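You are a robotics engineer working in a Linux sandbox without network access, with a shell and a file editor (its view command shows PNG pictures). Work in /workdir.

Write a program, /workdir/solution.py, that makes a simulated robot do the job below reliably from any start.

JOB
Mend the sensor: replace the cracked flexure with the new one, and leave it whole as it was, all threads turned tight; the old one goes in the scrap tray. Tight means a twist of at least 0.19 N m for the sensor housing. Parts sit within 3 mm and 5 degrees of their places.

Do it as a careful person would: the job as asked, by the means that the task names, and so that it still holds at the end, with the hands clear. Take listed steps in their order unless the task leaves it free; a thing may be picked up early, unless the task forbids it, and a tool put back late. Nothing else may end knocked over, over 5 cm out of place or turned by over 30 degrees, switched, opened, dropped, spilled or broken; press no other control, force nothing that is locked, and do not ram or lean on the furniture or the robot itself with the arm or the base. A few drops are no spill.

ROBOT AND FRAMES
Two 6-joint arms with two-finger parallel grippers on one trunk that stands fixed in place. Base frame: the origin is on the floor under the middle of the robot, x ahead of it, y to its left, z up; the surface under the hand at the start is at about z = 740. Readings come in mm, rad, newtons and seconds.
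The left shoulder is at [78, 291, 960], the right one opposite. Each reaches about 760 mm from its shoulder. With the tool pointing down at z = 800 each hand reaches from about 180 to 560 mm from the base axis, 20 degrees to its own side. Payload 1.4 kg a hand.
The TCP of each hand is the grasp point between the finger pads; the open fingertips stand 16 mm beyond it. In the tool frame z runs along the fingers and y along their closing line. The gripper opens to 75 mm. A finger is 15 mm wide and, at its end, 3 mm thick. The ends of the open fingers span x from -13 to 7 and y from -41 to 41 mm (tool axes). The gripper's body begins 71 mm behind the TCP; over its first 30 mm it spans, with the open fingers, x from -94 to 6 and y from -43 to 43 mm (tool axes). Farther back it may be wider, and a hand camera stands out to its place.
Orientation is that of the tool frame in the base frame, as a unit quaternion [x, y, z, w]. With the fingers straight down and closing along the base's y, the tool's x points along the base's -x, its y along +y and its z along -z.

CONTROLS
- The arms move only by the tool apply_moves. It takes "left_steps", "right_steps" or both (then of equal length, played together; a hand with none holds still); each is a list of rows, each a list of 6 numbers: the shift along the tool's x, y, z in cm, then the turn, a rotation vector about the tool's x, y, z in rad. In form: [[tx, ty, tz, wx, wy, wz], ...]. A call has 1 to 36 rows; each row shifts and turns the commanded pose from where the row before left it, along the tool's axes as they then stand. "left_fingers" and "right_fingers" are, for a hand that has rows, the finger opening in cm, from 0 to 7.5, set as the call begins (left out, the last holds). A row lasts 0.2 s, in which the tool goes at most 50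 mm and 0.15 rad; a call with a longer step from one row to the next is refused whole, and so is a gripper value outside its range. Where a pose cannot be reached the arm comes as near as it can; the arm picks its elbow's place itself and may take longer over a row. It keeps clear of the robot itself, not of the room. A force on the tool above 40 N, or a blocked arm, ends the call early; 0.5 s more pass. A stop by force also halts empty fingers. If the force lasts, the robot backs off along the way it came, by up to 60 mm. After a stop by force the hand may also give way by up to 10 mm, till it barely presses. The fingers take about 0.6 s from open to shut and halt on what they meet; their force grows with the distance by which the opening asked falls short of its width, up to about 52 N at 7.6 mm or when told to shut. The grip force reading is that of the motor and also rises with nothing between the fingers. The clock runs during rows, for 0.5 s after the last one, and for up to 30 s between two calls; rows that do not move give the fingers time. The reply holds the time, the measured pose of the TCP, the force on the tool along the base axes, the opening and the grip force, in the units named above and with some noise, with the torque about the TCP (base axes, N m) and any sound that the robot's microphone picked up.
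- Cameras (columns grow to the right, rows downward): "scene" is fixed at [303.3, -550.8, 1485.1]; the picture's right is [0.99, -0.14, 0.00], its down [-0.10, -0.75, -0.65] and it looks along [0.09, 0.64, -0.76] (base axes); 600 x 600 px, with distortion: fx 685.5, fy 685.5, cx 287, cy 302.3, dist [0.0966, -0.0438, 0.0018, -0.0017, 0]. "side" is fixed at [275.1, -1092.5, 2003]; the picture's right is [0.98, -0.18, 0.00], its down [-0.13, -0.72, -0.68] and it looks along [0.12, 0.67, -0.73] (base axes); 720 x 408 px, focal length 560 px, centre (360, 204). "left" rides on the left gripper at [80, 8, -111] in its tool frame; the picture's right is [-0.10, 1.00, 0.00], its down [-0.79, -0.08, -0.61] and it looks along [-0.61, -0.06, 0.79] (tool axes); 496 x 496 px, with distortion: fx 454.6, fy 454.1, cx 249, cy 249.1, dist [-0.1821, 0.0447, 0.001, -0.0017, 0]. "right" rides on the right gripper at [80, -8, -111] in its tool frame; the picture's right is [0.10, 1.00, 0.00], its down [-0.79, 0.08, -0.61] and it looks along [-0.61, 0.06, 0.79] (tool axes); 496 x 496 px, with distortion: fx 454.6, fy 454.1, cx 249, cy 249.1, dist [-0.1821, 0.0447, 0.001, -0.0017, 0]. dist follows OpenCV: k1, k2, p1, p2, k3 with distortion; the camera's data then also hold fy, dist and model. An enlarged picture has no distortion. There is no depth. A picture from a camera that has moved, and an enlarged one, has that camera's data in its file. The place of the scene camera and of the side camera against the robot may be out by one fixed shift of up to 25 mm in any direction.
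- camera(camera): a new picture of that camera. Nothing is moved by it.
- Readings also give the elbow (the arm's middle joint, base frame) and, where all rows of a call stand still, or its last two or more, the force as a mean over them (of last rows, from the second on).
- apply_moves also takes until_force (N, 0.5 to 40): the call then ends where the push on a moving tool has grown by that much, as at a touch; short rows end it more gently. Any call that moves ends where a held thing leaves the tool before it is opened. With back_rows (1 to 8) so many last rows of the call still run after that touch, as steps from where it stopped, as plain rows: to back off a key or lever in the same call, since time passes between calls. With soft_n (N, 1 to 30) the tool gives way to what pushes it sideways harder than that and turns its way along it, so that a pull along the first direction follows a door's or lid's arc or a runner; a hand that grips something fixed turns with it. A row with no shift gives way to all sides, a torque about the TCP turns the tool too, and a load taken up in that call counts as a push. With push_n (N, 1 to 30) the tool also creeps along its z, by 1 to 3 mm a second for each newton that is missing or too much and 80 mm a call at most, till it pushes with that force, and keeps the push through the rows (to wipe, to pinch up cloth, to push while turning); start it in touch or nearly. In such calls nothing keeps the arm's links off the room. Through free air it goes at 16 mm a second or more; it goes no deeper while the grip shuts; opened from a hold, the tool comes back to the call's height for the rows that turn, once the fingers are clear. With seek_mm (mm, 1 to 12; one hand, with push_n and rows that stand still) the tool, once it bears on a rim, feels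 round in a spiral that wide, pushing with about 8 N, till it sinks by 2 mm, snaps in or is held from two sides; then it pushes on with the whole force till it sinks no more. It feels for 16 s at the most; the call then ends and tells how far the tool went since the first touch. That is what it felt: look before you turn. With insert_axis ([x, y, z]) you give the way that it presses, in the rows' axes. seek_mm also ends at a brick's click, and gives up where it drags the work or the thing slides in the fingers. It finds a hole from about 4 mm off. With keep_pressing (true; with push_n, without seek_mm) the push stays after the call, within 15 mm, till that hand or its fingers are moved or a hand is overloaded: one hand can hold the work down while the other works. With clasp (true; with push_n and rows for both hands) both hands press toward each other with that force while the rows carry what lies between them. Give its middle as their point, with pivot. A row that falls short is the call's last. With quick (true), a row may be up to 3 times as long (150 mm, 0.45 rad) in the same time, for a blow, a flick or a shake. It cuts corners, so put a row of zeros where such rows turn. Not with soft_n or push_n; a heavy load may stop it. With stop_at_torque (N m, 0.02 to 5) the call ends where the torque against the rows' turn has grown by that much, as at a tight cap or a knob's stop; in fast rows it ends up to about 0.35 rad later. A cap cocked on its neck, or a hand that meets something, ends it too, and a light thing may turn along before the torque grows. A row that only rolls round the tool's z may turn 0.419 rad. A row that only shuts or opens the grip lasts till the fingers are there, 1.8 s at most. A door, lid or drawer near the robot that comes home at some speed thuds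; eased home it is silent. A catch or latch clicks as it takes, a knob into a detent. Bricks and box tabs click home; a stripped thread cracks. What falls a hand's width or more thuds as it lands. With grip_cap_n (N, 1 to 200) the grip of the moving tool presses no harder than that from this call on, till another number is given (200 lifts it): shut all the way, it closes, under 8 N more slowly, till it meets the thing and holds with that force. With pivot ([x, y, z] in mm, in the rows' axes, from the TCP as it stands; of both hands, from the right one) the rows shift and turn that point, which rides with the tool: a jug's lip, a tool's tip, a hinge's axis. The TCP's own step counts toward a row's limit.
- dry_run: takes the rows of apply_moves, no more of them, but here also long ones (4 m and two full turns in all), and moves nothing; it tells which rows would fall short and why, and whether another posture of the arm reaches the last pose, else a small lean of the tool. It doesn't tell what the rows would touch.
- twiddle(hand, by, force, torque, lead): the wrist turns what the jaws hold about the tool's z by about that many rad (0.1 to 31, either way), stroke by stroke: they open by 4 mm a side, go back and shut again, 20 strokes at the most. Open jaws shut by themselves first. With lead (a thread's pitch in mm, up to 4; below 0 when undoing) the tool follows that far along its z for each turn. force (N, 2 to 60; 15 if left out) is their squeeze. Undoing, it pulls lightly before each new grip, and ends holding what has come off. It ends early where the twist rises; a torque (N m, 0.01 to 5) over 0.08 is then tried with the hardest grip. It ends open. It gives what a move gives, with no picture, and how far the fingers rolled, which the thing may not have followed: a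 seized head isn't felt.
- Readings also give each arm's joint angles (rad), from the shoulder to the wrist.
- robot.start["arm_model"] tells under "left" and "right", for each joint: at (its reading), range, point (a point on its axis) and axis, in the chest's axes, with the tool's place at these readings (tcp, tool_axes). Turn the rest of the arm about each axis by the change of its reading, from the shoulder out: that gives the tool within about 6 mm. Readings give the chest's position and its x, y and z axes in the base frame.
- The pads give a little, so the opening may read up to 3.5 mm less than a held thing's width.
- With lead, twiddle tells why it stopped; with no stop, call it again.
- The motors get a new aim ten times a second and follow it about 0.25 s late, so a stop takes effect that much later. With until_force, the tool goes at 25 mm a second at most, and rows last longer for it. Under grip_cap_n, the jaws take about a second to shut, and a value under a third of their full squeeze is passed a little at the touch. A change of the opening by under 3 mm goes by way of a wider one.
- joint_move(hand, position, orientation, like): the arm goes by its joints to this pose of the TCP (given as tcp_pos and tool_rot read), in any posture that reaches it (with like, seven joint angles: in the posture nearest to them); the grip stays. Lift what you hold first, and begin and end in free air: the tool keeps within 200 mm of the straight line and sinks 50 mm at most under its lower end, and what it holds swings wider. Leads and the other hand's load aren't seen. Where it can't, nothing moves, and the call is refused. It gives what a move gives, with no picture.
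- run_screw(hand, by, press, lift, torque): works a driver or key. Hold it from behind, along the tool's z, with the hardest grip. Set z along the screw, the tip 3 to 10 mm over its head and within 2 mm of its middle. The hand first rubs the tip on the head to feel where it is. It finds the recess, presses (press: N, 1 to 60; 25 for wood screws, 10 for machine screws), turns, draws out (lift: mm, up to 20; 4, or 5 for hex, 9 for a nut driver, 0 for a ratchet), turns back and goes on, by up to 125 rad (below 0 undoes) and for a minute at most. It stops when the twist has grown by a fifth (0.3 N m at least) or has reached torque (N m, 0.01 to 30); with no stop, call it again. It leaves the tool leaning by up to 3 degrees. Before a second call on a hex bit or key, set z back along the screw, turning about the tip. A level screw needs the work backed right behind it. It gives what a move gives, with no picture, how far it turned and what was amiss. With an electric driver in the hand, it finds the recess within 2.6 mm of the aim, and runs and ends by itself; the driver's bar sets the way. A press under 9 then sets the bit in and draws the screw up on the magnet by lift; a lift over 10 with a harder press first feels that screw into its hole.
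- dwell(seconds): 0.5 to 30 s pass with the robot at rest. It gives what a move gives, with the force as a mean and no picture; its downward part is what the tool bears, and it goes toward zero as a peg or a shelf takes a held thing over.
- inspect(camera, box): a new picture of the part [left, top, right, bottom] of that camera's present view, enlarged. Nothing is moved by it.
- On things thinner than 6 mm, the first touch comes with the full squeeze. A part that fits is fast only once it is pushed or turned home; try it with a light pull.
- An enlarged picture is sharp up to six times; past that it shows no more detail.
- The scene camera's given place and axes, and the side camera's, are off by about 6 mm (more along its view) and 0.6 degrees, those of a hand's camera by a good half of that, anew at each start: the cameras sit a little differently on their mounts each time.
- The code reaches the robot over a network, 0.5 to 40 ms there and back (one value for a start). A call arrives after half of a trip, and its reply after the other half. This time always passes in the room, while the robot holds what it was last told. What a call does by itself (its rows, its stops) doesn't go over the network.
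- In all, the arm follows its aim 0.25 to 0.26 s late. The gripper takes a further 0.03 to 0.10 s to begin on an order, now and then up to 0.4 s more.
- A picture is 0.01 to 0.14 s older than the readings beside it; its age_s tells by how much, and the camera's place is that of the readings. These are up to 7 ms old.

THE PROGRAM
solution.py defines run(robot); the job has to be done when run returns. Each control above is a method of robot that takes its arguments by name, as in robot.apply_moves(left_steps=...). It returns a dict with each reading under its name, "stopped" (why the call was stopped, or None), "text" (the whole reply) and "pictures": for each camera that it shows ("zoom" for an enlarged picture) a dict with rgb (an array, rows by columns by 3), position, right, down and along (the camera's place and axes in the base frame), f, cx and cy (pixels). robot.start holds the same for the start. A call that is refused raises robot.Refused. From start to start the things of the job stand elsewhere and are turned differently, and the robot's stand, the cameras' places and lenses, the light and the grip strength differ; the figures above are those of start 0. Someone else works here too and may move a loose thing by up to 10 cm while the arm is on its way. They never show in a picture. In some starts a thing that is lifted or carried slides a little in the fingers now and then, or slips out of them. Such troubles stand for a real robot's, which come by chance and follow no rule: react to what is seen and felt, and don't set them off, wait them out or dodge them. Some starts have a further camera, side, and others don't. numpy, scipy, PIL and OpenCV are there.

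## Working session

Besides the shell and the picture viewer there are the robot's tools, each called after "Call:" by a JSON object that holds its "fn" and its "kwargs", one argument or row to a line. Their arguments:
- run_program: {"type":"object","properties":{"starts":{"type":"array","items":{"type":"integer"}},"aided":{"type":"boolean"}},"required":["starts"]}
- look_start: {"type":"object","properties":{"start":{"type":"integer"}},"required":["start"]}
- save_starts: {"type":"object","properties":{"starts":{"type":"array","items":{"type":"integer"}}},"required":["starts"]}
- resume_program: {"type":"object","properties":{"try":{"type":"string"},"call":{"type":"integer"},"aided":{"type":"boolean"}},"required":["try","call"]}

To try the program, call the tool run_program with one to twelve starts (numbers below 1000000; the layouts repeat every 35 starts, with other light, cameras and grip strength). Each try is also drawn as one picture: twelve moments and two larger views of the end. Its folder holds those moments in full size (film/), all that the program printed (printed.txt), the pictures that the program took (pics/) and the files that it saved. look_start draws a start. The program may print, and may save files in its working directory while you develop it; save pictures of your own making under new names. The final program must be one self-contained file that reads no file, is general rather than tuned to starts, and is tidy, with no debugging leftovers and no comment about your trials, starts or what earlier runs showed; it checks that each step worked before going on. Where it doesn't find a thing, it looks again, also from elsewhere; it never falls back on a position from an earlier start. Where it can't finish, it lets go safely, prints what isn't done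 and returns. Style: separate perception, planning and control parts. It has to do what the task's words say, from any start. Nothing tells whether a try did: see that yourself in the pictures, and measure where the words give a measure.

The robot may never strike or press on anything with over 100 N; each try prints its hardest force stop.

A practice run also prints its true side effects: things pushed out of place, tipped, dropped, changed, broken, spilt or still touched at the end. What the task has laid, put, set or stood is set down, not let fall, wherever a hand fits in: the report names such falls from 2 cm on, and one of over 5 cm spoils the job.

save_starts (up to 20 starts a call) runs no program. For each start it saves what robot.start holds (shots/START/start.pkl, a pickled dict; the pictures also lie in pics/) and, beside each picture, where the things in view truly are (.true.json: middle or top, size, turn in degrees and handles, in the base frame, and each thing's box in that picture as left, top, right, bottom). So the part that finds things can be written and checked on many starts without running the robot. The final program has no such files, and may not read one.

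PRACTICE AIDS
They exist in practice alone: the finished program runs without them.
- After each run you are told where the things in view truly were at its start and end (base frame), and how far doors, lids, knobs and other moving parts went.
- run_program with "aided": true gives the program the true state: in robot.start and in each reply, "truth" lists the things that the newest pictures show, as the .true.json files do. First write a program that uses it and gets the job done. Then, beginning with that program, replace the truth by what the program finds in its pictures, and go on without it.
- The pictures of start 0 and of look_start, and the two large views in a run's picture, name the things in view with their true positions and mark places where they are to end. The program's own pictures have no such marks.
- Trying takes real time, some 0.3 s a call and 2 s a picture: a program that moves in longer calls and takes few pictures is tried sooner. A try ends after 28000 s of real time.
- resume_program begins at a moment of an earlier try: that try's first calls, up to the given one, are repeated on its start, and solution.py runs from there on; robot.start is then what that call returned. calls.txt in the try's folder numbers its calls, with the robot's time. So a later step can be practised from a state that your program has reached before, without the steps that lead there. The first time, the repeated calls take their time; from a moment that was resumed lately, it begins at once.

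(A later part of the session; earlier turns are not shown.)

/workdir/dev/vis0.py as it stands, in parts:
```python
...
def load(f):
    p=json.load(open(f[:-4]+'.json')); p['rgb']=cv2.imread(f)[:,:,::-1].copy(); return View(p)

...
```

View /tmp/m.png

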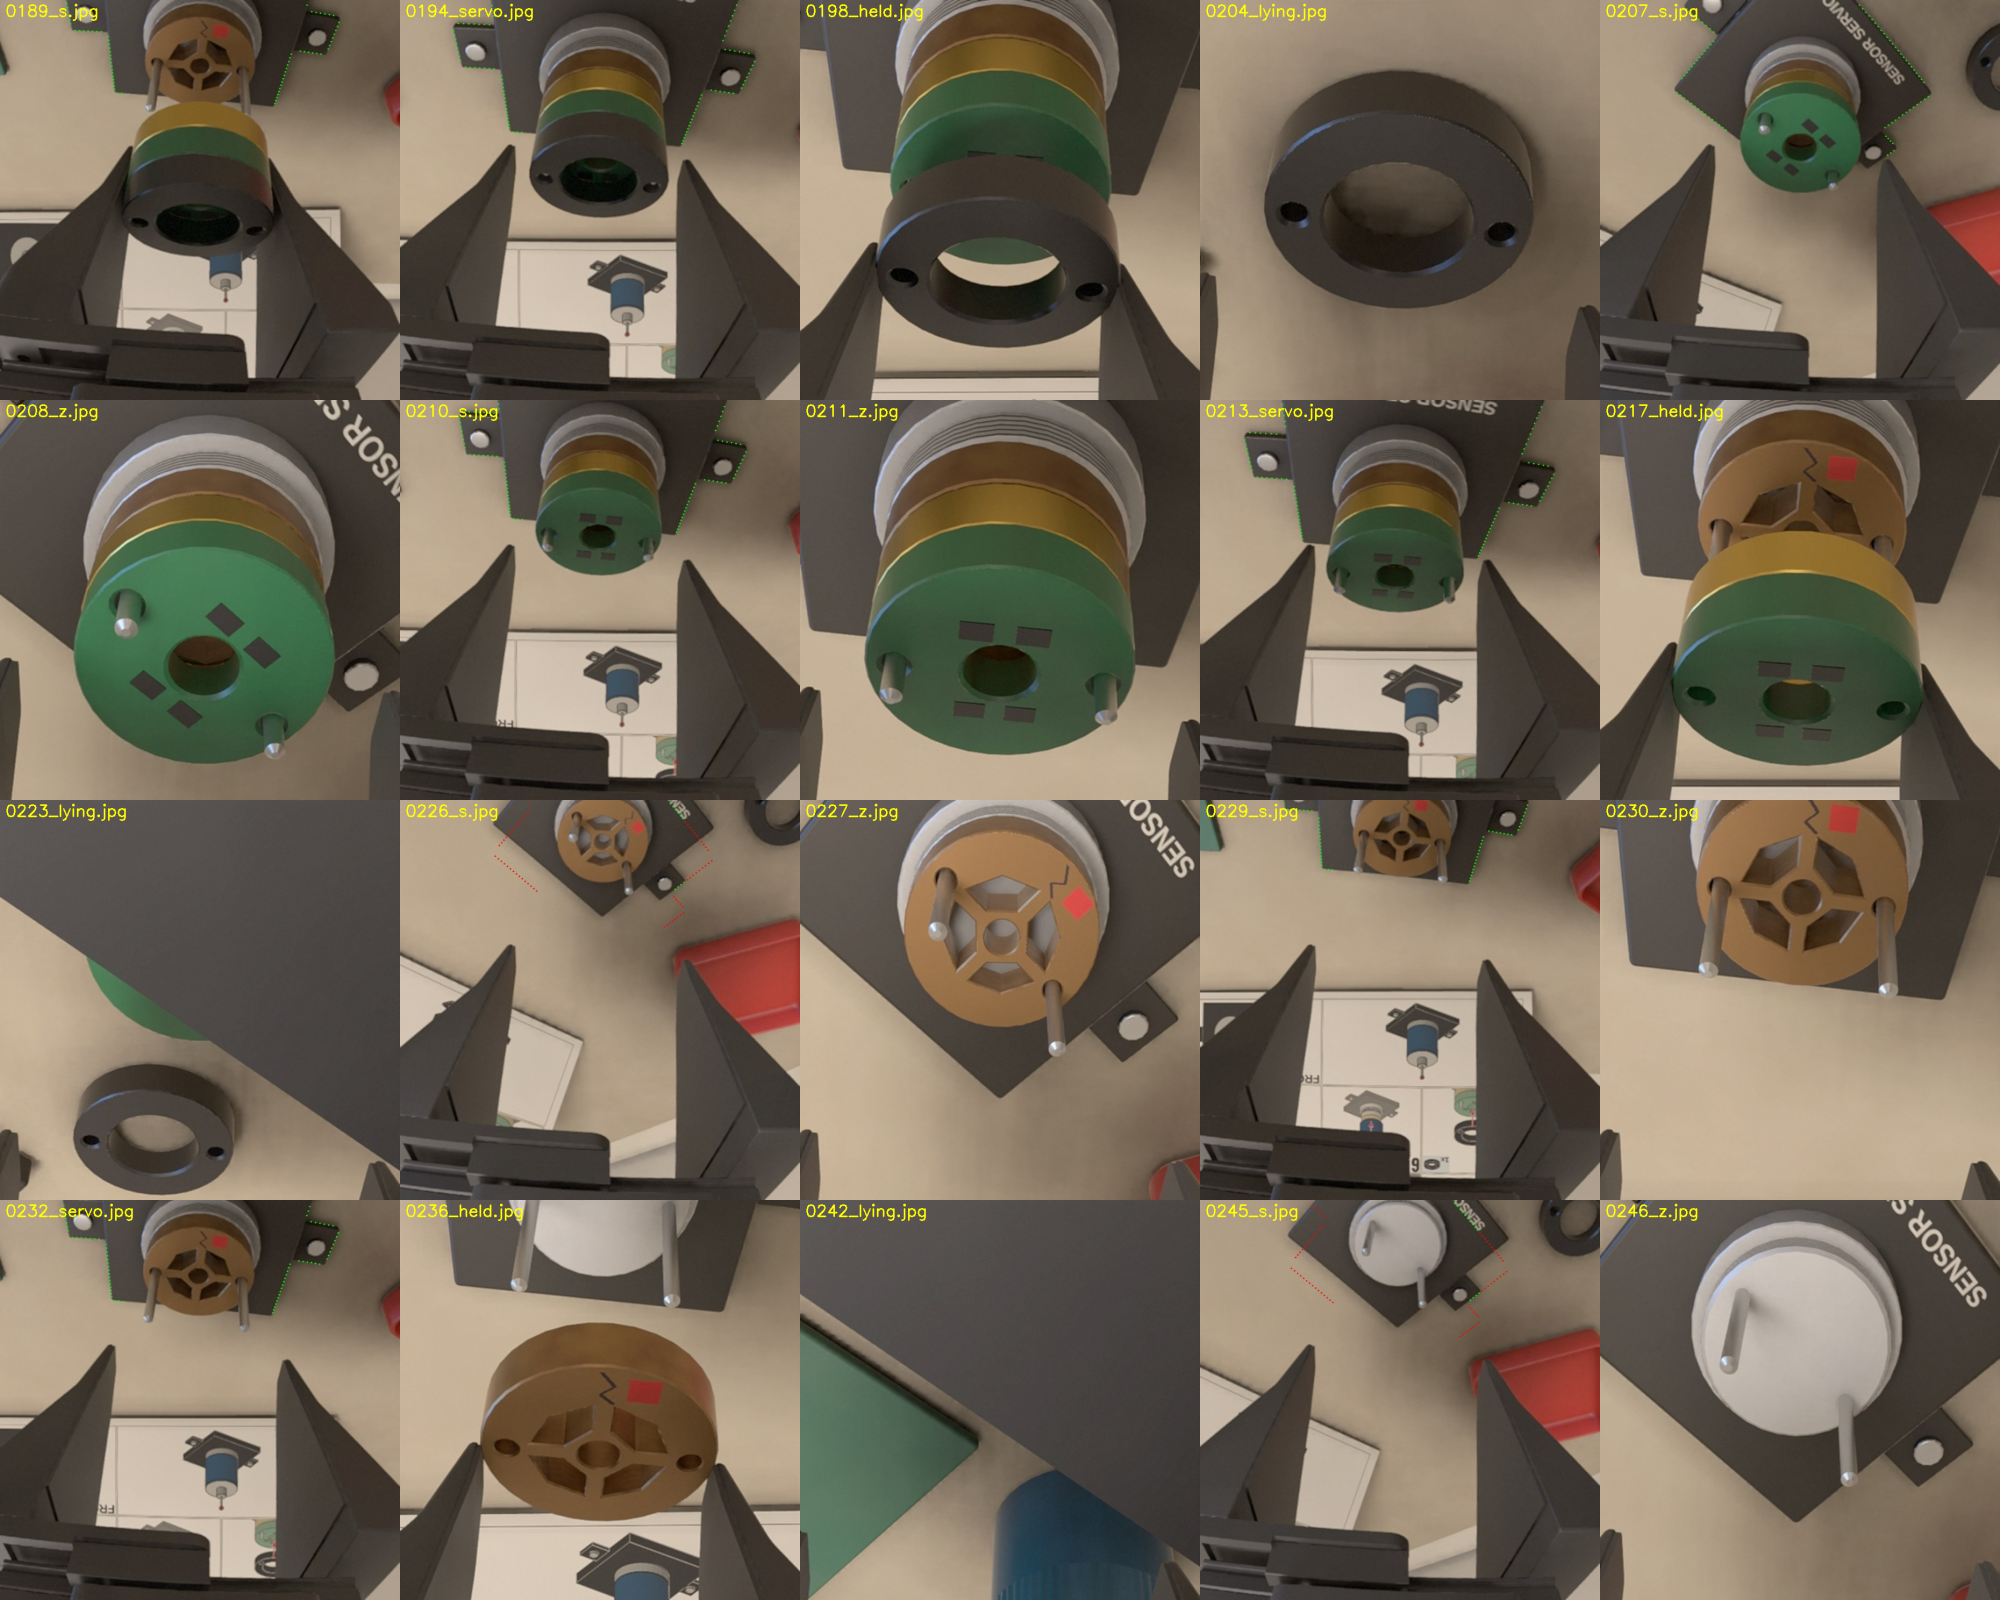

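```bash
cd /workdir && cat runs/0*/trace.txt | grep -o 'sq=.*' | cut -d' ' -f2- | sed 's/[0-9.]\+/N/g' | sort | uniq -c | sort -rn | cut -c1-420 | head -30; cat dev/e6.py dev/e7.py; cut -c1-210 runs/009_start0/trace.txt | tail -32; cut -c1-210 runs/010_start0/trace.txt | head -24
```

```text
    291  
      8  stops so far: N, the hardest at N N
      2 stopped in row N (right hand): the force on the tool changed by as much as was asked; the commanded pose now lies on the row's line, as far along as the tool got stopped in row N (right hand): the force on the tool changed by as much as was asked; the commanded pose now lies on the row's line, as far along as the tool got
      1 the arm has no room for the strokes fingers rolled: -N | strokes: N | stopped: the arm has no room for the strokes
      1 stopped in row N (right hand): the torque grew by the amount asked; the commanded pose is now the measured one stopped in row N (right hand): the torque grew by the amount asked; the commanded pose is now the measured one
      1 stopped in row N (right hand): the held thing left the tool; the commanded pose is now the measured one stops so far: N, the hardest at N N | stopped in row N (right hand): the held thing left the tool; the commanded pose is now the measured one
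      1 stopped in row N (right hand): the held thing left the tool; the commanded pose is now the measured one stopped in row N (right hand): the held thing left the tool; the commanded pose is now the measured one
      1 stopped in row N (right hand): the force on the tool passed its limit at N N (the readings are from after the stop); the commanded pose is now the measured one stops so far: N, the hardest at N N | stopped in row N (right hand): the force on the tool passed its limit at N N (the readings are from after the stop); the commanded pose is now the measured one
      1 stopped in row N (right hand): the force on the tool changed by as much as was asked; the commanded pose now lies on the row's line, as far along as the tool got stops so far: N, the hardest at N N | stopped in row N (right hand): the force on the tool changed by as much as was asked; the commanded pose now lies on the row's line, as far along as the tool got
      1  right hand out of reach, approached as far as the arm can: row N (row N: the arm would meet the robot's body; short by N mm and N rad)
      1  right hand out of reach, approached as far as the arm can: row N (row N: joint N at its end (N is at the shoulder); short by N mm and N rad)
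def run(robot):
    robot=Counted(robot); S=np.array([375,40,740.]); B=pose(S)
    L,R=restore(robot,'/workdir/runs/008_start0/state_c.pkl'); L.take(robot.start); R.take(robot.start)
    L.go(tool_pose([260,300,950],0))
    R.go(tool_pose(S+[-40,-40,190],0.6,.35)); sight(R,B,True,'a')
    R.go(tool_pose(S+[0,0,150],0.,.35)); sight(R,B,True,'a')
    R.go(tool_pose(S+[0,0,130],1.6,.35)); sight(R,B,True,'a'); zoom(R,S+[0,0,80],60,'z')
    R.go(tool_pose(S+[0,0,130],-0.6,.35)); sight(R,B,True,'a')
    T0=tool_pose(S+[0,0,68],-0.6,.35)
    R.go(raised(T0,35),rest=1); R.go(T0,10,rest=1); servo(R,B,T0,True,1)
    checkpoint((L,R),'d')
    for k in range(3):
        R.grip(0,rows=6,grip_cap_n=25); T=T0
        for i in range(4):
            T=arc(R,T,S,0.6)
        robot.camera(camera='scene'); tr(robot,'housing')
        R.grip(75,rows=3); arc(R,T,S,-2.4)
    sight(R,B,True,'b')
    checkpoint((L,R),'e')
def run(robot):
    robot=Counted(robot); S=np.array([375,40,740.]); B=pose(S)
    L,R=restore(robot,'/workdir/runs/009_start0/state_e.pkl'); L.take(robot.start); R.take(robot.start)
    T0=tool_pose(S+[0,0,70],-0.6,.35)
    for k in range(8):
        R.go(T0,rest=1)
        R.grip(0,rows=6,grip_cap_n=25); T=T0
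        T=arc(R,T,S,2.4); z0=R.reading[2,3]
        R.go(raised(T,8),3,rest=2); dz=R.reading[2,3]-z0
        robot.camera(camera='scene'); tr(robot,'housing'); note('rise',dz)
        if dz>5: break
        R.go(T,rest=1)
        R.grip(75,rows=3); arc(R,T,S,-2.4)
    checkpoint((L,R),'f')
    R.go(raised(T,30),5); sight(R,B,False,'b'); zoom(R,S+[0,0,30],90,'z')
    R.go(raised(T,75),5); sight(R,B,False,'b'); szoom(robot,S+[0,0,60],60,'sc'); tr(robot,'')
    checkpoint((L,R),'g')
[61 73s] l  left_steps=10 p=[263.2 300.3 950. ] lag=[3.4 0.3 0.1] yaw=0 F=[ 1.8 -0.5 -0.8] T=[ 0.05 -0.07  0.05] gap=17.0 sq=23.5  
[62 76s] r  right_steps=10 p=[332.2  -1.5 930.1] lag=[-2.8 -1.5  0.1] yaw=34 F=[-4.2 -5.  -2. ] T=[ 0.    0.06 -0.03] gap=74.9 sq=0.1  
[64 78s] r  right_steps=6 p=[373.7  39.6 889.6] lag=[-1.3 -0.4 -0.4] yaw=0 F=[-1.2 -1.6  0.8] T=[-0.05  0.04  0.04] gap=74.9 sq=0.0  
[66 82s] r  right_steps=14 p=[376.5  39.6 869.2] lag=[ 1.4 -0.5  0. ] yaw=91 F=[-6.  -4.2  0.5] T=[-0.04 -0.05 -0.06] gap=74.9 sq=0.0  
[69 86s] r  right_steps=19 p=[374.6  40.3 869. ] lag=[-0.4  0.4  0. ] yaw=-34 F=[-5.7 -7.6 -1.3] T=[0.06 0.02 0.03] gap=74.9 sq=0.1  
[71 87s] r  right_steps=2 p=[375.1  39.2 843. ] lag=[ 0.1 -0.6  1.1] yaw=-35 F=[ 0.  -0.5  2.8] T=[0.   0.06 0.  ] gap=74.9 sq=0.0  
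[72 89s] r  right_steps=5 p=[375.1  39.6 808.7] lag=[ 0.2 -0.2  1.9] yaw=-35 F=[-0.3 -0.8  1.5] T=[0.02 0.07 0.  ] gap=74.9 sq=0.0  
[74 90s] r  right_steps=2 p=[375.3  39.8 807.4] lag=[ 0.1 -0.6  0.9] yaw=-34 F=[-1.5 -2.4 -0.1] T=[0.03 0.06 0.02] gap=74.9 sq=0.0  
[75 93s] r  right_steps=6 grip_cap_n=25 right_fingers=0.0 p=[376.3  39.6 806.8] lag=[ 1.1 -0.7  0.4] yaw=-35 F=[-2.1 -4.6 -0.1] T=[ 0.1  -0.15 -0.04] gap=57.3 sq=26.0  
[76 95s] r  right_steps=5 p=[377.2  40.6 806.4] lag=[ 2.2  0.8 -0.4] yaw=-1 F=[-0.5  0.7  1.6] T=[-0.01 -0.07 -0.14] gap=57.3 sq=26.2  
[77 96s] r  right_steps=5 p=[376.8  42.3 806.9] lag=[ 1.7  2.4 -0.1] yaw=33 F=[ 4.6  5.6 -1.1] T=[ 0.12  0.17 -0.07] gap=57.3 sq=26.4  
[78 98s] r  right_steps=5 p=[375.9  43.1 806.9] lag=[ 0.8  3.2 -0.3] yaw=68 F=[-5.2 -5.5 -0.1] T=[ 0.16  0.15 -0.15] gap=57.3 sq=25.9  
[79 99s] r  right_steps=5 p=[375.3  42.3 807.1] lag=[ 0.1  2.5 -0.1] yaw=102 F=[-6.  -3.5  0.5] T=[ 0.07  0.06 -0.1 ] gap=57.3 sq=26.1  
[81 101s] r  right_steps=3 right_fingers=7.5 p=[374.6  41.5 807.9] lag=[-0.5  1.7  0.8] yaw=103 F=[-3.4 -4.1  0.9] T=[ 0.03  0.04 -0.04] gap=74.9 sq=0.1  
[82 105s] r  right_steps=18 p=[374.6  39.8 806.7] lag=[-0.3  0.1  0. ] yaw=-34 F=[-4.3 -5.4 -0.3] T=[0.06 0.06 0.06] gap=74.9 sq=0.1  
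[83 108s] r  right_steps=6 grip_cap_n=25 right_fingers=0.0 p=[375.4  40.2 806.3] lag=[ 0.5  0.5 -0.4] yaw=-34 F=[2.6 3.1 0. ] T=[0.13 0.03 0.03] gap=57.3 sq=24.2  
[84 109s] r  right_steps=5 p=[376.1  41.2 806.5] lag=[ 1.1  1.3 -0.3] yaw=-1 F=[5.1 6.6 0.3] T=[-0.17  0.08 -0.1 ] gap=57.3 sq=23.9  
[85 111s] r  right_steps=5 p=[376.6  41.7 806.4] lag=[ 1.5  1.8 -0.5] yaw=33 F=[4.2 4.1 0.5] T=[ 0.09  0.15 -0.09] gap=57.3 sq=24.0  
[86 112s] r  right_steps=5 p=[375.9  42.1 806.1] lag=[ 0.8  2.3 -1. ] yaw=68 F=[-4.9 -3.6 -0.6] T=[ 0.07 -0.14 -0.13] gap=57.3 sq=24.2  
[87 114s] r  right_steps=5 p=[375.2  41.7 806.7] lag=[ 0.1  1.9 -0.4] yaw=102 F=[-5.6 -3.2  0.3] T=[-0.01  0.08 -0.16] gap=57.3 sq=24.4  
[89 115s] r  right_steps=3 right_fingers=7.5 p=[375.2  41.1 806.8] lag=[ 0.1  1.3 -0.3] yaw=102 F=[0.2 2.3 0.5] T=[ 0.04 -0.03 -0.03] gap=74.9 sq=0.0  
[90 120s] r  right_steps=18 p=[375.1  40.1 807.2] lag=[0.2 0.4 0.6] yaw=-34 F=[-3.3 -5.8  0.7] T=[0.05 0.   0.05] gap=74.9 sq=0.1  
[91 122s] r  right_steps=6 grip_cap_n=25 right_fingers=0.0 p=[375.6  40.6 806.9] lag=[0.7 0.9 0.2] yaw=-34 F=[-3.6 -5.3  0.7] T=[ 0.39 -0.19  0.08] gap=57.3 sq=24.9  
[92 124s] r  right_steps=5 p=[376.9  40.7 806.4] lag=[ 1.9  0.8 -0.4] yaw=-1 F=[-5.2 -5.9  0.6] T=[ 0.22 -0.18 -0.08] gap=57.3 sq=24.5  
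[93 125s] r  right_steps=5 p=[377.2  41.4 806.5] lag=[ 2.   1.5 -0.4] yaw=34 F=[-0.9  0.1  0.4] T=[ 0.02 -0.03 -0.13] gap=57.3 sq=24.5  
[94 127s] r  right_steps=5 p=[376.   42.6 807.1] lag=[ 0.9  2.7 -0. ] yaw=68 F=[-4.9 -3.  -0.1] T=[ 0.1   0.21 -0.13] gap=57.3 sq=24.7  
[95 128s] r  right_steps=5 p=[375.3  41.7 806.9] lag=[ 0.2  1.9 -0.2] yaw=102 F=[ 2.6  1.5 -0.7] T=[-0.15  0.33 -0.12] gap=57.3 sq=25.5  
[97 130s] r  right_steps=3 right_fingers=7.5 p=[374.7  40.6 807. ] lag=[-0.4  0.8 -0. ] yaw=103 F=[-2.2  0.5  0.6] T=[ 0.05 -0.02 -0.04] gap=74.9 sq=0.1  
[98 134s] r  right_steps=18 p=[374.5  39.6 807.5] lag=[-0.4 -0.1  0.8] yaw=-34 F=[ 0.  -0.7 -0.1] T=[0.06 0.04 0.04] gap=74.9 sq=0.0  
[100 135s] r  right_steps=2 p=[374.   39.6 807.6] lag=[-0.8 -0.2 -1. ] yaw=-34 F=[ 0.1 -0.3 -0.9] T=[0.05 0.03 0.06] gap=74.9 sq=0.1  
[101 138s] r  right_steps=6 grip_cap_n=25 right_fingers=0.0 p=[375.5  40.3 808.3] lag=[ 0.6  0.5 -0.4] yaw=-34 F=[ 0.5 -0.9 -0.7] T=[ 0.24 -0.16  0.05] gap=57.3 sq=26.3  
[102 142s] r  right_steps=18 p=[374.7  41.8 808.1] lag=[-0.4  1.9 -1. ] yaw=102 F=[-4.2 -2.3 -0.2] T=[-0.22  0.48 -0.08] gap=57.3 sq=25.9  
[103 143s] r  right_steps=5 p=[375.7  41.9 809.7] lag=[ 0.5  1.9 -7.4] yaw=102 F=[ -6.6  -3.6 -11.4] T=[-0.04  0.17 -0.11] gap=57.3 sq=25.8  
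[105 144s] r  right_steps=2 p=[375.3  41.4 808.6] lag=[ 0.2  1.5 -0.5] yaw=102 F=[3.6 4.5 0.7] T=[-0.27  0.44 -0.05] gap=57.3 sq=26.3  
[106 146s] r  right_steps=3 right_fingers=7.5 p=[374.5  40.3 808.3] lag=[-0.6  0.4 -0.8] yaw=103 F=[ 0.4  1.3 -1.6] T=[ 0.05  0.01 -0.03] gap=74.9 sq=0.0  
[107 150s] r  right_steps=18 p=[373.1  38.8 807.5] lag=[-1.7 -1.  -1. ] yaw=-34 F=[ 4.3  5.4 -1.5] T=[-0.01  0.1   0.03] gap=74.9 sq=0.0  
[108 151s] r  right_steps=2 p=[372.9  39.1 807.3] lag=[-1.9 -0.7 -1.2] yaw=-34 F=[-1.3 -1.8 -1.1] T=[0.01 0.07 0.  ] gap=74.9 sq=0.0  
[109 154s] r  right_steps=6 grip_cap_n=25 right_fingers=0.0 p=[375.1  40.9 808.6] lag=[ 0.2  1.1 -0.1] yaw=-34 F=[-4.3 -4.3  0.7] T=[ 0.32 -0.15  0.06] gap=57.3 sq=24.4  
[110 158s] r  right_steps=18 p=[374.7  41.8 808.6] lag=[-0.4  1.9 -0.5] yaw=102 F=[-7.1 -3.8 -0.7] T=[ 0.12 -0.13 -0.08] gap=57.3 sq=24.3  
[111 160s] r  right_steps=5 p=[375.   42.  810.5] lag=[-0.2  2.  -6.6] yaw=103 F=[ -4.   -3.1 -11.2] T=[ 0.08  0.04 -0.07] gap=57.3 sq=23.6  
[113 160s] r  right_steps=2 p=[374.4  42.  809. ] lag=[-0.7  2.1 -0.1] yaw=103 F=[5.5 6.3 2.2] T=[-0.22  0.38  0.01] gap=57.3 sq=24.1  
[114 162s] r  right_steps=3 right_fingers=7.5 p=[374.1  41.1 809. ] lag=[-1.   1.2 -0. ] yaw=103 F=[-0.4  0.1 -0.3] T=[ 0.09  0.01 -0.03] gap=74.9 sq=0.0  
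[115 166s] r  right_steps=18 p=[374.1  40.1 808.8] lag=[-0.8  0.4  0.2] yaw=-34 F=[-1.2 -2.6  1.4] T=[0.01 0.08 0.07] gap=74.9 sq=0.1  
[116 167s] r  right_steps=2 p=[373.9  40.2 808.7] lag=[-0.9  0.4  0.1] yaw=-34 F=[-2.2 -2.8  0.3] T=[0.04 0.01 0.01] gap=74.9 sq=0.1  
[117 170s] r  right_steps=6 grip_cap_n=25 right_fingers=0.0 p=[374.8  41.  808.1] lag=[-0.   1.2 -0.5] yaw=-34 F=[-3.4 -6.4 -1.1] T=[ 0.29 -0.13  0.02] gap=57.6 sq=25.7  
[118 174s] r  right_steps=18 p=[375.2  41.8 807.9] lag=[ 0.1  1.9 -1.2] yaw=102 F=[-6.3 -4.1 -0.4] T=[ 0.06 -0.02 -0.05] gap=57.6 sq=25.4  
[119 175s] r  right_steps=5 p=[375.1  42.3 809.9] lag=[-0.1  2.3 -7.2] yaw=103 F=[ 0.6  2.1 -8.9] T=[-0.03  0.17 -0.1 ] gap=57.6 sq=24.7  
[121 176s] r  right_steps=2 p=[374.5  41.8 808.4] lag=[-0.6  1.9 -0.7] yaw=103 F=[6.1 6.  1.3] T=[-0.18  0.36 -0.02] gap=57.6 sq=25.5  
[122 178s] r  right_steps=3 right_fingers=7.5 p=[374.   41.2 807.9] lag=[-1.1  1.3 -1.1] yaw=103 F=[1.1 2.7 0.9] T=[ 0.07  0.02 -0.06] gap=74.6 sq=0.1  
[123 182s] r  right_steps=18 p=[374.8  39.5 809.5] lag=[-0.1 -0.3  0.9] yaw=-34 F=[2.1 1.4 1.1] T=[-0.05  0.01  0.  ] gap=74.6 sq=0.0  
[124 183s] r  right_steps=2 p=[374.5  39.4 809.2] lag=[-0.4 -0.4  0.6] yaw=-34 F=[1.  0.4 0.4] T=[-0.01 -0.05  0.05] gap=74.6 sq=0.0  
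[125 186s] r  right_steps=6 grip_cap_n=25 right_fingers=0.0 p=[374.9  40.9 807.7] lag=[-0.   1.1 -0.9] yaw=-35 F=[-2.3 -3.   0. ] T=[ 0.28 -0.17  0.  ] gap=57.3 sq=25.2  
[126 190s] r  right_steps=18 p=[374.2  42.2 807.6] lag=[-0.9  2.2 -1.4] yaw=102 F=[-7.4 -4.9  0.9] T=[ 0.11  0.03 -0.1 ] gap=57.3 sq=25.5  
```

```bash
cd /workdir && python - <<'E'
import json,glob,numpy as np
for s in range(20):
    tr={}
    for f in glob.glob(f'shots/{s}/pics/*.true.json'):
        for t in json.load(open(f))['things']:
            if 'centre' in t: tr[t['name']]=t
    S=np.array(tr['sensor housing']['centre'])
    print(s,S[:2],*[(n.split()[-1],(np.array(tr[n]['centre'])-[*S[:2],740]).round().tolist(),tr[n]['yaw'],tr[n]['tilt']) for n in('new flexure','scrap tray','green spares board') if n in tr])
E
cut -c1-230 runs/013_start0/trace.txt | tail -42
```

```text
0 [375.  40.] ('flexure', [-63.0, -235.0, 6.0], 34.0, 0) ('tray', [6.0, 187.0, 12.0], -113.0, 0) ('board', [-40.0, -165.0, 18.0], -90.0, 0)
1 [375. -10.] ('flexure', [-153.0, -176.0, 12.0], -80.0, 0) ('tray', [54.0, 159.0, 12.0], -119.0, 0) ('board', [-86.0, -188.0, 18.0], -89.0, 0)
2 [475. -10.] ('flexure', [-135.0, -34.0, 6.0], -123.0, 0) ('tray', [63.0, 137.0, 12.0], -119.0, 0) ('board', [-40.0, -165.0, 18.0], -90.0, 0)
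3 [375.  40.] ('flexure', [-121.0, -4.0, 6.0], 126.0, 0) ('tray', [59.0, 206.0, 12.0], -82.0, 0) ('board', [-40.0, -165.0, 18.0], -90.0, 0)
4 [425. 140.] ('flexure', [-141.0, -34.0, 6.0], -111.0, 0)
5 [375.  40.] ('flexure', [-53.0, 148.0, 6.0], 129.0, 0) ('tray', [66.0, 155.0, 12.0], -82.0, 0) ('board', [-40.0, -165.0, 18.0], -90.0, 0)
6 [425. -10.] ('flexure', [-142.0, -74.0, 6.0], 104.0, 0) ('tray', [61.0, 177.0, 12.0], -114.0, 0) ('board', [-40.0, -165.0, 18.0], -90.0, 0)
7 [375.  90.] ('flexure', [-91.0, -25.0, 6.0], -90.0, 0)
8 [475. -10.] ('flexure', [-112.0, -14.0, 6.0], -13.0, 0) ('tray', [52.0, 157.0, 12.0], -91.0, 0)
9 [375.  90.] ('flexure', [87.0, -70.0, 6.0], 109.0, 0)
10 [375.  40.] ('flexure', [93.0, -104.0, 6.0], -106.0, 0) ('tray', [18.0, 153.0, 12.0], -112.0, 0) ('board', [-40.0, -165.0, 18.0], -90.0, 0)
11 [425.  90.] ('flexure', [-53.0, -186.0, 12.0], -172.0, 0) ('board', [-46.0, -159.0, 18.0], -110.0, 0)
12 [475. -10.] ('flexure', [-90.0, -89.0, 6.0], 54.0, 0) ('tray', [6.0, 216.0, 12.0], -100.0, 0) ('board', [-40.0, -165.0, 18.0], -90.0, 0)
13 [425. 140.] ('flexure', [-167.0, 72.0, 6.0], -89.0, 0)
14 [425.  90.] ('flexure', [-116.0, 6.0, 6.0], 116.0, 0) ('tray', [11.0, 154.0, 12.0], -101.0, 0) ('board', [-40.0, -165.0, 18.0], -90.0, 0)
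15 [375. -10.] ('flexure', [-153.0, -136.0, 12.0], 166.0, 0) ('tray', [17.0, 201.0, 12.0], -116.0, 0) ('board', [-123.0, -171.0, 18.0], -76.0, 0)
16 [425. -10.] ('flexure', [-171.0, -223.0, 12.0], -147.0, 14) ('tray', [59.0, 179.0, 12.0], -92.0, 0) ('board', [-122.0, -171.0, 18.0], -83.0, 0)
17 [475. -10.] ('flexure', [-42.0, -146.0, 11.0], -18.0, 11) ('tray', [41.0, 216.0, 12.0], -95.0, 0) ('board', [-69.0, -199.0, 18.0], -90.0, 0)
18 [375. -10.] ('flexure', [-132.0, -54.0, 6.0], -78.0, 0) ('tray', [41.0, 185.0, 12.0], -99.0, 0) ('board', [-40.0, -165.0, 18.0], -90.0, 0)
19 [375.  90.] ('flexure', [-173.0, -219.0, 6.0], -53.0, 0) ('tray', [74.0, 182.0, 12.0], -127.0, 0) ('board', [-40.0, -165.0, 18.0], -90.0, 0)
[175 255s] r  right_steps=2 p=[372.6  37.3 885.7] lag=[ -2.   -1.5 -11.6] yaw=-28 F=[-0.2  0.  -0.3] T=[ 0.   -0.05  0.05] gap=74.9 sq=0.1  right hand out of reach, approached as far as the arm can: row 2 (row 2: joint 4 at its en
[203 259s] r  right_steps=13 p=[255.2 -30.8 869.1] lag=[ -2.9  -0.5 -10.6] yaw=57 F=[ 2.5  3.6 -0.8] T=[-0.07 -0.01 -0.07] gap=74.9 sq=0.1  
[204 261s] r  right_steps=7 p=[255.4 -29.7 767. ] lag=[-2.8  0.4 -9.6] yaw=57 F=[-1.8 -0.5  1.6] T=[-0.09  0.01 -0.03] gap=74.9 sq=0.0  
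[205 264s] r  right_steps=6 grip_cap_n=25 right_fingers=0.0 p=[255.2 -29.4 766.9] lag=[-3.   0.6 -9.7] yaw=57 F=[-0.1  0.1 -0.3] T=[ 0.03  0.02 -0.02] gap=57.3 sq=24.8  
[206 265s] r  right_steps=4 p=[254.2 -32.9 860.6] lag=[ -3.8  -2.6 -11. ] yaw=57 F=[ 0.1 -0.3 -3.3] T=[ 0.04 -0.05  0.03] gap=57.3 sq=24.3  
[207 267s] r  right_steps=8 p=[373.2  37.8 862.2] lag=[-2.1 -2.6 -9.3] yaw=99 F=[-6.2 -5.1 -2.2] T=[-0.04 -0.06 -0.06] gap=57.3 sq=24.4  
[209 268s] r  right_steps=2 p=[376.2  42.1 862.1] lag=[-2.2 -1.6 -9.7] yaw=99 F=[-3.5 -4.3 -1. ] T=[-0.03 -0.05 -0.03] gap=57.3 sq=24.5  
[211 273s] r  right_steps=19 until_force=8 p=[374.8  42.1 799.1] lag=[-3.5 -2.1  1.5] yaw=100 F=[3.7 4.4 0.3] T=[-0.17  0.21 -0.02] gap=57.3 sq=24.6 stopped in row 19 (right hand): the force on the tool changed by as much as was a
[213 277s] r  right_steps=18 stop_at_torque=0.3 p=[376.2  40.5 798. ] lag=[1.  0.1 2.1] yaw=-36 F=[-4.4 -7.3  4.4] T=[ 0.26 -0.14  0.1 ] gap=57.3 sq=24.2  
[215 278s] r  right_steps=2 right_fingers=7.5 p=[376.4  41.3 796.2] lag=[1.1 0.9 0.2] yaw=-37 F=[-0.4 -0.5  2.5] T=[-0.1   0.02  0.03] gap=74.9 sq=0.0  
[216 282s] r  right_steps=18 p=[377.5  44.  796.5] lag=[ 1.8  3.5 -0.2] yaw=100 F=[-6.  -4.4  1.9] T=[ 0.02 -0.03 -0.06] gap=74.9 sq=0.1  
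[217 285s] r  right_steps=5 right_fingers=0.0 p=[374.7  43.4 795.8] lag=[-1.   2.8 -0.8] yaw=100 F=[-3.  -1.1  0.3] T=[ 0.14 -0.15  0.02] gap=57.3 sq=25.7  
[218 289s] r  right_steps=18 stop_at_torque=0.3 p=[376.9  40.4 795.7] lag=[ 1.6 -0.  -0.3] yaw=-37 F=[ -6.  -10.1  -0.2] T=[ 0.39 -0.17  0.1 ] gap=57.3 sq=24.9  
[220 290s] r  right_steps=2 right_fingers=7.5 p=[376.4  41.9 795.9] lag=[ 1.1  1.5 -0.1] yaw=-37 F=[-2.2 -2.5  0.8] T=[-0.01 -0.02  0.02] gap=74.9 sq=0.1  
[221 295s] r  right_steps=18 p=[377.2  43.2 796. ] lag=[ 1.5  2.7 -0.7] yaw=100 F=[-6.1 -5.7  1.3] T=[ 0.02 -0.05 -0.07] gap=74.9 sq=0.2  
[222 297s] r  right_steps=5 right_fingers=0.0 p=[375.4  42.3 795. ] lag=[-0.3  1.7 -1.6] yaw=100 F=[ 2.1  3.7 -0.8] T=[-0.07 -0.25 -0.04] gap=57.3 sq=25.8  
[223 301s] r  right_steps=18 stop_at_torque=0.3 p=[376.2  40.5 795.4] lag=[ 1.   0.1 -0.6] yaw=-37 F=[ 0.5 -1.6 -1.2] T=[-0.14  0.18  0.09] gap=57.3 sq=25.6  
[225 302s] r  right_steps=2 right_fingers=7.5 p=[377.3  42.5 796.3] lag=[2.  2.1 0.2] yaw=-37 F=[1.5 0.  1.2] T=[-0.06  0.04  0.06] gap=74.9 sq=0.1  
[226 307s] r  right_steps=18 p=[377.5  43.5 795.7] lag=[ 1.8  2.9 -1. ] yaw=100 F=[-5.  -5.2  0.2] T=[ 0.   -0.05 -0.05] gap=74.9 sq=0.2  
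[227 309s] r  right_steps=5 right_fingers=0.0 p=[375.3  41.9 793.7] lag=[-0.3  1.3 -2.9] yaw=100 F=[ 1.8  3.5 -0.8] T=[-0.15 -0.02 -0.02] gap=57.3 sq=24.0  
[228 313s] r  right_steps=18 stop_at_torque=0.3 p=[375.8  40.9 793.8] lag=[ 0.5  0.5 -2.3] yaw=-37 F=[-5.  -9.  -0.9] T=[ 0.16 -0.09  0.11] gap=57.3 sq=24.0  
[230 314s] r  right_steps=2 right_fingers=7.5 p=[377.5  42.4 795.5] lag=[ 2.2  2.  -0.7] yaw=-37 F=[-0.6 -0.6  0.8] T=[-0.02  0.01  0.07] gap=74.9 sq=0.1  
[231 319s] r  right_steps=18 p=[377.4  43.6 796.5] lag=[ 1.7  3.1 -0.2] yaw=100 F=[-6.  -4.6  0.8] T=[ 0.   -0.06 -0.09] gap=74.9 sq=0.0  
[232 321s] r  right_steps=5 right_fingers=0.0 p=[375.1  42.3 794.8] lag=[-0.5  1.8 -1.8] yaw=100 F=[2.1 4.  0.1] T=[-0.1  -0.04 -0.04] gap=57.6 sq=25.5  
[233 325s] r  right_steps=18 stop_at_torque=0.3 p=[376.3  40.6 794.8] lag=[ 1.1  0.2 -1.2] yaw=-36 F=[-1.4 -3.1 -1.3] T=[-0.15  0.2   0.04] gap=57.6 sq=25.0  
[235 326s] r  right_steps=2 right_fingers=7.5 p=[377.5  41.7 795.6] lag=[ 2.2  1.3 -0.5] yaw=-37 F=[-2.3 -3.5  0.7] T=[-0.02 -0.03  0.01] gap=74.9 sq=0.1  
[236 331s] r  right_steps=18 p=[377.7  42.8 796.5] lag=[ 2.   2.3 -0.2] yaw=100 F=[-4.8 -4.6 -0.3] T=[-0.01 -0.07 -0.04] gap=74.9 sq=0.2  
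[237 333s] r  right_steps=5 right_fingers=0.0 p=[375.   42.3 795.6] lag=[-0.7  1.7 -1. ] yaw=100 F=[2.3 2.3 1. ] T=[-0.19  0.17  0.06] gap=57.3 sq=25.6  
[238 337s] r  right_steps=18 stop_at_torque=0.3 p=[376.   40.7 795.8] lag=[ 0.8  0.4 -0.3] yaw=-36 F=[-1.8 -5.5 -2.2] T=[-0.37  0.36  0.05] gap=57.3 sq=25.7  
[240 338s] r  right_steps=2 right_fingers=7.5 p=[376.9  41.4 796.4] lag=[1.7 1.1 0.3] yaw=-37 F=[-2.9 -4.6 -0.1] T=[-0.01 -0.01  0.05] gap=74.9 sq=0.0  
[241 343s] r  right_steps=18 p=[378.1  44.1 796.9] lag=[2.4 3.6 0.1] yaw=100 F=[1.6 1.3 0.8] T=[-0.03 -0.01 -0.1 ] gap=74.9 sq=0.0  
[242 345s] r  right_steps=5 right_fingers=0.0 p=[375.   43.2 796.1] lag=[-0.7  2.6 -0.5] yaw=100 F=[4.  3.4 2.2] T=[-0.15  0.24  0.02] gap=57.3 sq=25.7  
[243 349s] r  right_steps=18 stop_at_torque=0.3 p=[376.9  40.1 795.9] lag=[ 1.7 -0.3 -0.1] yaw=-36 F=[-2.3 -5.5  1.2] T=[-0.04  0.16  0.08] gap=57.3 sq=25.4  
[245 350s] r  right_steps=2 right_fingers=7.5 p=[376.9  40.9 795. ] lag=[ 1.7  0.5 -1.1] yaw=-37 F=[2.2 2.4 0.4] T=[-0.06 -0.02  0.03] gap=74.9 sq=0.1  
[246 355s] r  right_steps=18 p=[378.3  43.7 796.3] lag=[ 2.6  3.1 -0.4] yaw=100 F=[-6.  -5.4  1.8] T=[-0.02 -0.06 -0.04] gap=74.9 sq=0.0  
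[247 357s] r  right_steps=5 right_fingers=0.0 p=[375.2  42.3 795.4] lag=[-0.5  1.7 -1.2] yaw=100 F=[2.9 3.7 1. ] T=[-0.15  0.2  -0.04] gap=57.3 sq=24.4  
[248 362s] r  right_steps=18 stop_at_torque=0.3 p=[376.3  40.3 795.5] lag=[ 1.8  0.5 -1. ] yaw=-20 F=[3.7 4.7 1.8] T=[-0.23  0.1  -0.25] gap=57.3 sq=24.1 stopped in row 17 (right hand): the torque grew by the amount asked; the com
[250 363s] r dwell seconds=1 p=[376.2  40.3 795.5] lag=[ 1.7  0.5 -1. ] yaw=-20 F=[3.8 4.6 1.6] T=[-0.27  0.19 -0.14] gap=57.3 sq=24.4  
```

```bash
cd /workdir && cut -c1-200 runs/010_start0/trace.txt | tail -n +28 | cut -c1-260| head -30; grep -v plate runs/010_start0/log.txt | cut -c1-200 | head -20; python - <<'E'
import pickle
st=pickle.load(open('shots/0/start.pkl','rb')); print(st['arm_model']['left']); print([k for k in st])
E
```

```text
[131 198s] r  right_steps=18 p=[373.9  39.7 808.1] lag=[-0.9 -0.1 -0.5] yaw=-34 F=[1.5 2.1 0.7] T=[-0.05  0.    0.03] gap=74.9 sq=0.1  
[132 199s] r  right_steps=2 p=[373.8  39.6 807.9] lag=[-1.  -0.2 -0.7] yaw=-34 F=[0.4 0.1 1.9] T=[-0.02  0.    0.02] gap=74.9 sq=0.0  
[133 202s] r  right_steps=6 grip_cap_n=25 right_fingers=0.0 p=[375.   40.7 806.9] lag=[ 0.1  0.9 -1.7] yaw=-34 F=[-0.7 -0.5 -0.1] T=[-0.09  0.09 -0.04] gap=57.3 sq=26.1  
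[134 206s] r  right_steps=18 p=[374.7  41.3 808.8] lag=[-0.4  1.4 -0.3] yaw=103 F=[ 3.6  3.1 -0.7] T=[-0.09 -0.02 -0.07] gap=57.3 sq=25.6  
[135 207s] r  right_steps=5 p=[373.8  40.9 813.3] lag=[-1.3  0.9 -3.7] yaw=103 F=[ 0.4  1.  -2.9] T=[ 0.   -0.07 -0.03] gap=57.3 sq=25.4  
[137 208s] r  right_steps=2 p=[374.2  41.2 808.6] lag=[-0.9  1.2 -0.5] yaw=103 F=[0.9 2.  0.2] T=[-0.04  0.04 -0.05] gap=57.3 sq=25.7  
[138 210s] r  right_steps=3 right_fingers=7.5 p=[372.8  39.7 807.8] lag=[-2.3 -0.3 -1.1] yaw=103 F=[-1.8 -1.4  0.3] T=[-0.02  0.01 -0.03] gap=74.9 sq=0.0  
[139 214s] r  right_steps=18 p=[373.2  41.2 808.8] lag=[-1.6  1.4  0.3] yaw=-34 F=[-3.9 -5.2 -0.1] T=[0.07 0.   0.02] gap=74.9 sq=0.1  
[140 215s] r  right_steps=2 p=[373.2  41.4 808.9] lag=[-1.6  1.6  0.3] yaw=-34 F=[-3.5 -5.1 -0.1] T=[0.06 0.03 0.02] gap=74.9 sq=0.0  
[141 218s] r  right_steps=6 grip_cap_n=25 right_fingers=0.0 p=[373.7  41.9 806.9] lag=[-1.1  2.1 -1.7] yaw=-34 F=[-3.3 -6.1 -1. ] T=[ 0.41 -0.26  0.06] gap=57.3 sq=24.4  
[142 222s] r  right_steps=18 p=[374.3  38.3 808.1] lag=[-0.7 -1.7 -0.9] yaw=100 F=[-4.  -4.1  0.6] T=[-0.06 -0.07 -0.48] gap=57.6 sq=26.2  
[143 223s] r  right_steps=5 p=[374.3  38.5 813.3] lag=[-0.8 -1.4 -3.6] yaw=102 F=[ 0.1 -0.8 -4.1] T=[-0.06 -0.08 -0.06] gap=57.3 sq=24.7  
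[145 225s] r  right_steps=5 p=[373.8  38.9 834.1] lag=[-1.3 -1.1 -4.7] yaw=103 F=[ 0.5  0.  -3.3] T=[-0.03 -0.08 -0.02] gap=57.3 sq=24.8  
[148 228s] r  right_steps=10 p=[374.4  39.3 880.3] lag=[-0.7 -0.6 -3.6] yaw=103 F=[ 2.6  0.3 -3.3] T=[-0.01 -0.08 -0.04] gap=57.3 sq=24.9  
[104 143s] TRUTH ('sensor housing', [375.0, 40.0, 795.0], 97.0, 0)
[104 143s] rise 1.60
[112 160s] TRUTH ('sensor housing', [375.0, 40.0, 796.0], -125.0, 0)
[112 160s] rise 1.90
[120 175s] TRUTH ('sensor housing', [375.0, 40.0, 796.0], 12.0, 0)
[120 175s] rise 2.00
[128 192s] TRUTH ('sensor housing', [375.0, 40.0, 797.0], 149.0, 0)
[128 192s] rise 1.60
[136 207s] TRUTH ('sensor housing', [374.0, 39.0, 803.0], -73.0, 1)
[136 207s] rise 4.60
[144 223s] TRUTH ('sensor housing', [375.0, 40.0, 802.0], -69.0, 0)
[144 223s] rise 5.30
[144 223s] CHECKPOINT f 144
[150 228s] TRUTH ('new flexure', [312.0, -195.0, 746.0], 34.0, 0) ('gauge board', [375.0, 40.0, 800.0], -90.0, 0) ('pressure ring', [375.0, 40.0, 811.0], -90.0, 0) ('stylus', [259.0, 297.0, 929.0], 3.
[150 228s] CHECKPOINT g 150
{'at': [0.49079, 0.20106, 0.0, 1.43414, 1.50168, 1.56399, 0.48677], 'range': [[-2.58309, 3.01942], [-1.53589, 2.05949], [0.0, 0.0], [0.03491, 3.05433], [-1.53589, 1.53589], [0.03491, 3.10669], [-2.05949, 2.05949]], 'point': [[60.0, 300.0, -40.9], [77.6, 290.6, 0.0], [77.6, 290.6, 0.0], [124.1, 265.7, 258.7], [343.2, 148.6, 302.8], [378.3, 129.9, 229.0], [343.5, 148.2, 193.5]], 'axis': [[0.0, 0.0, -1.0], [0.4714, 0.8819, 0.0], [0.0, 0.0, 0.0], [0.4714, 0.8819, 0.0], [0.4714, 0.8819, 0.0], [0.8819, -0.4713, 0.0046], [-0.0009, 0.0081, 1.0]], 'slides': [False, False, False, False, False, False, False], 'tcp': [299.6, 147.3, 62.5], 'tool_axes': [[-1.0, 0.0041, -0.0009], [0.0041, 1.0, -0.0081], [0.0009, -0.0081, -1.0]]}
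['stopped', 'text', 'time_s', 'left_tcp_pos', 'left_tool_rot', 'left_force', 'left_torque', 'left_finger_gap', 'left_grasp_force', 'left_joint angles', 'left_elbow', 'right_tcp_pos', 'right_tool_rot', 'right_force', 'right_torque', 'right_finger_gap', 'right_grasp_force', 'right_joint angles', 'right_elbow', 'chest position', 'chest axes', 'pictures', 'arm_model']
```

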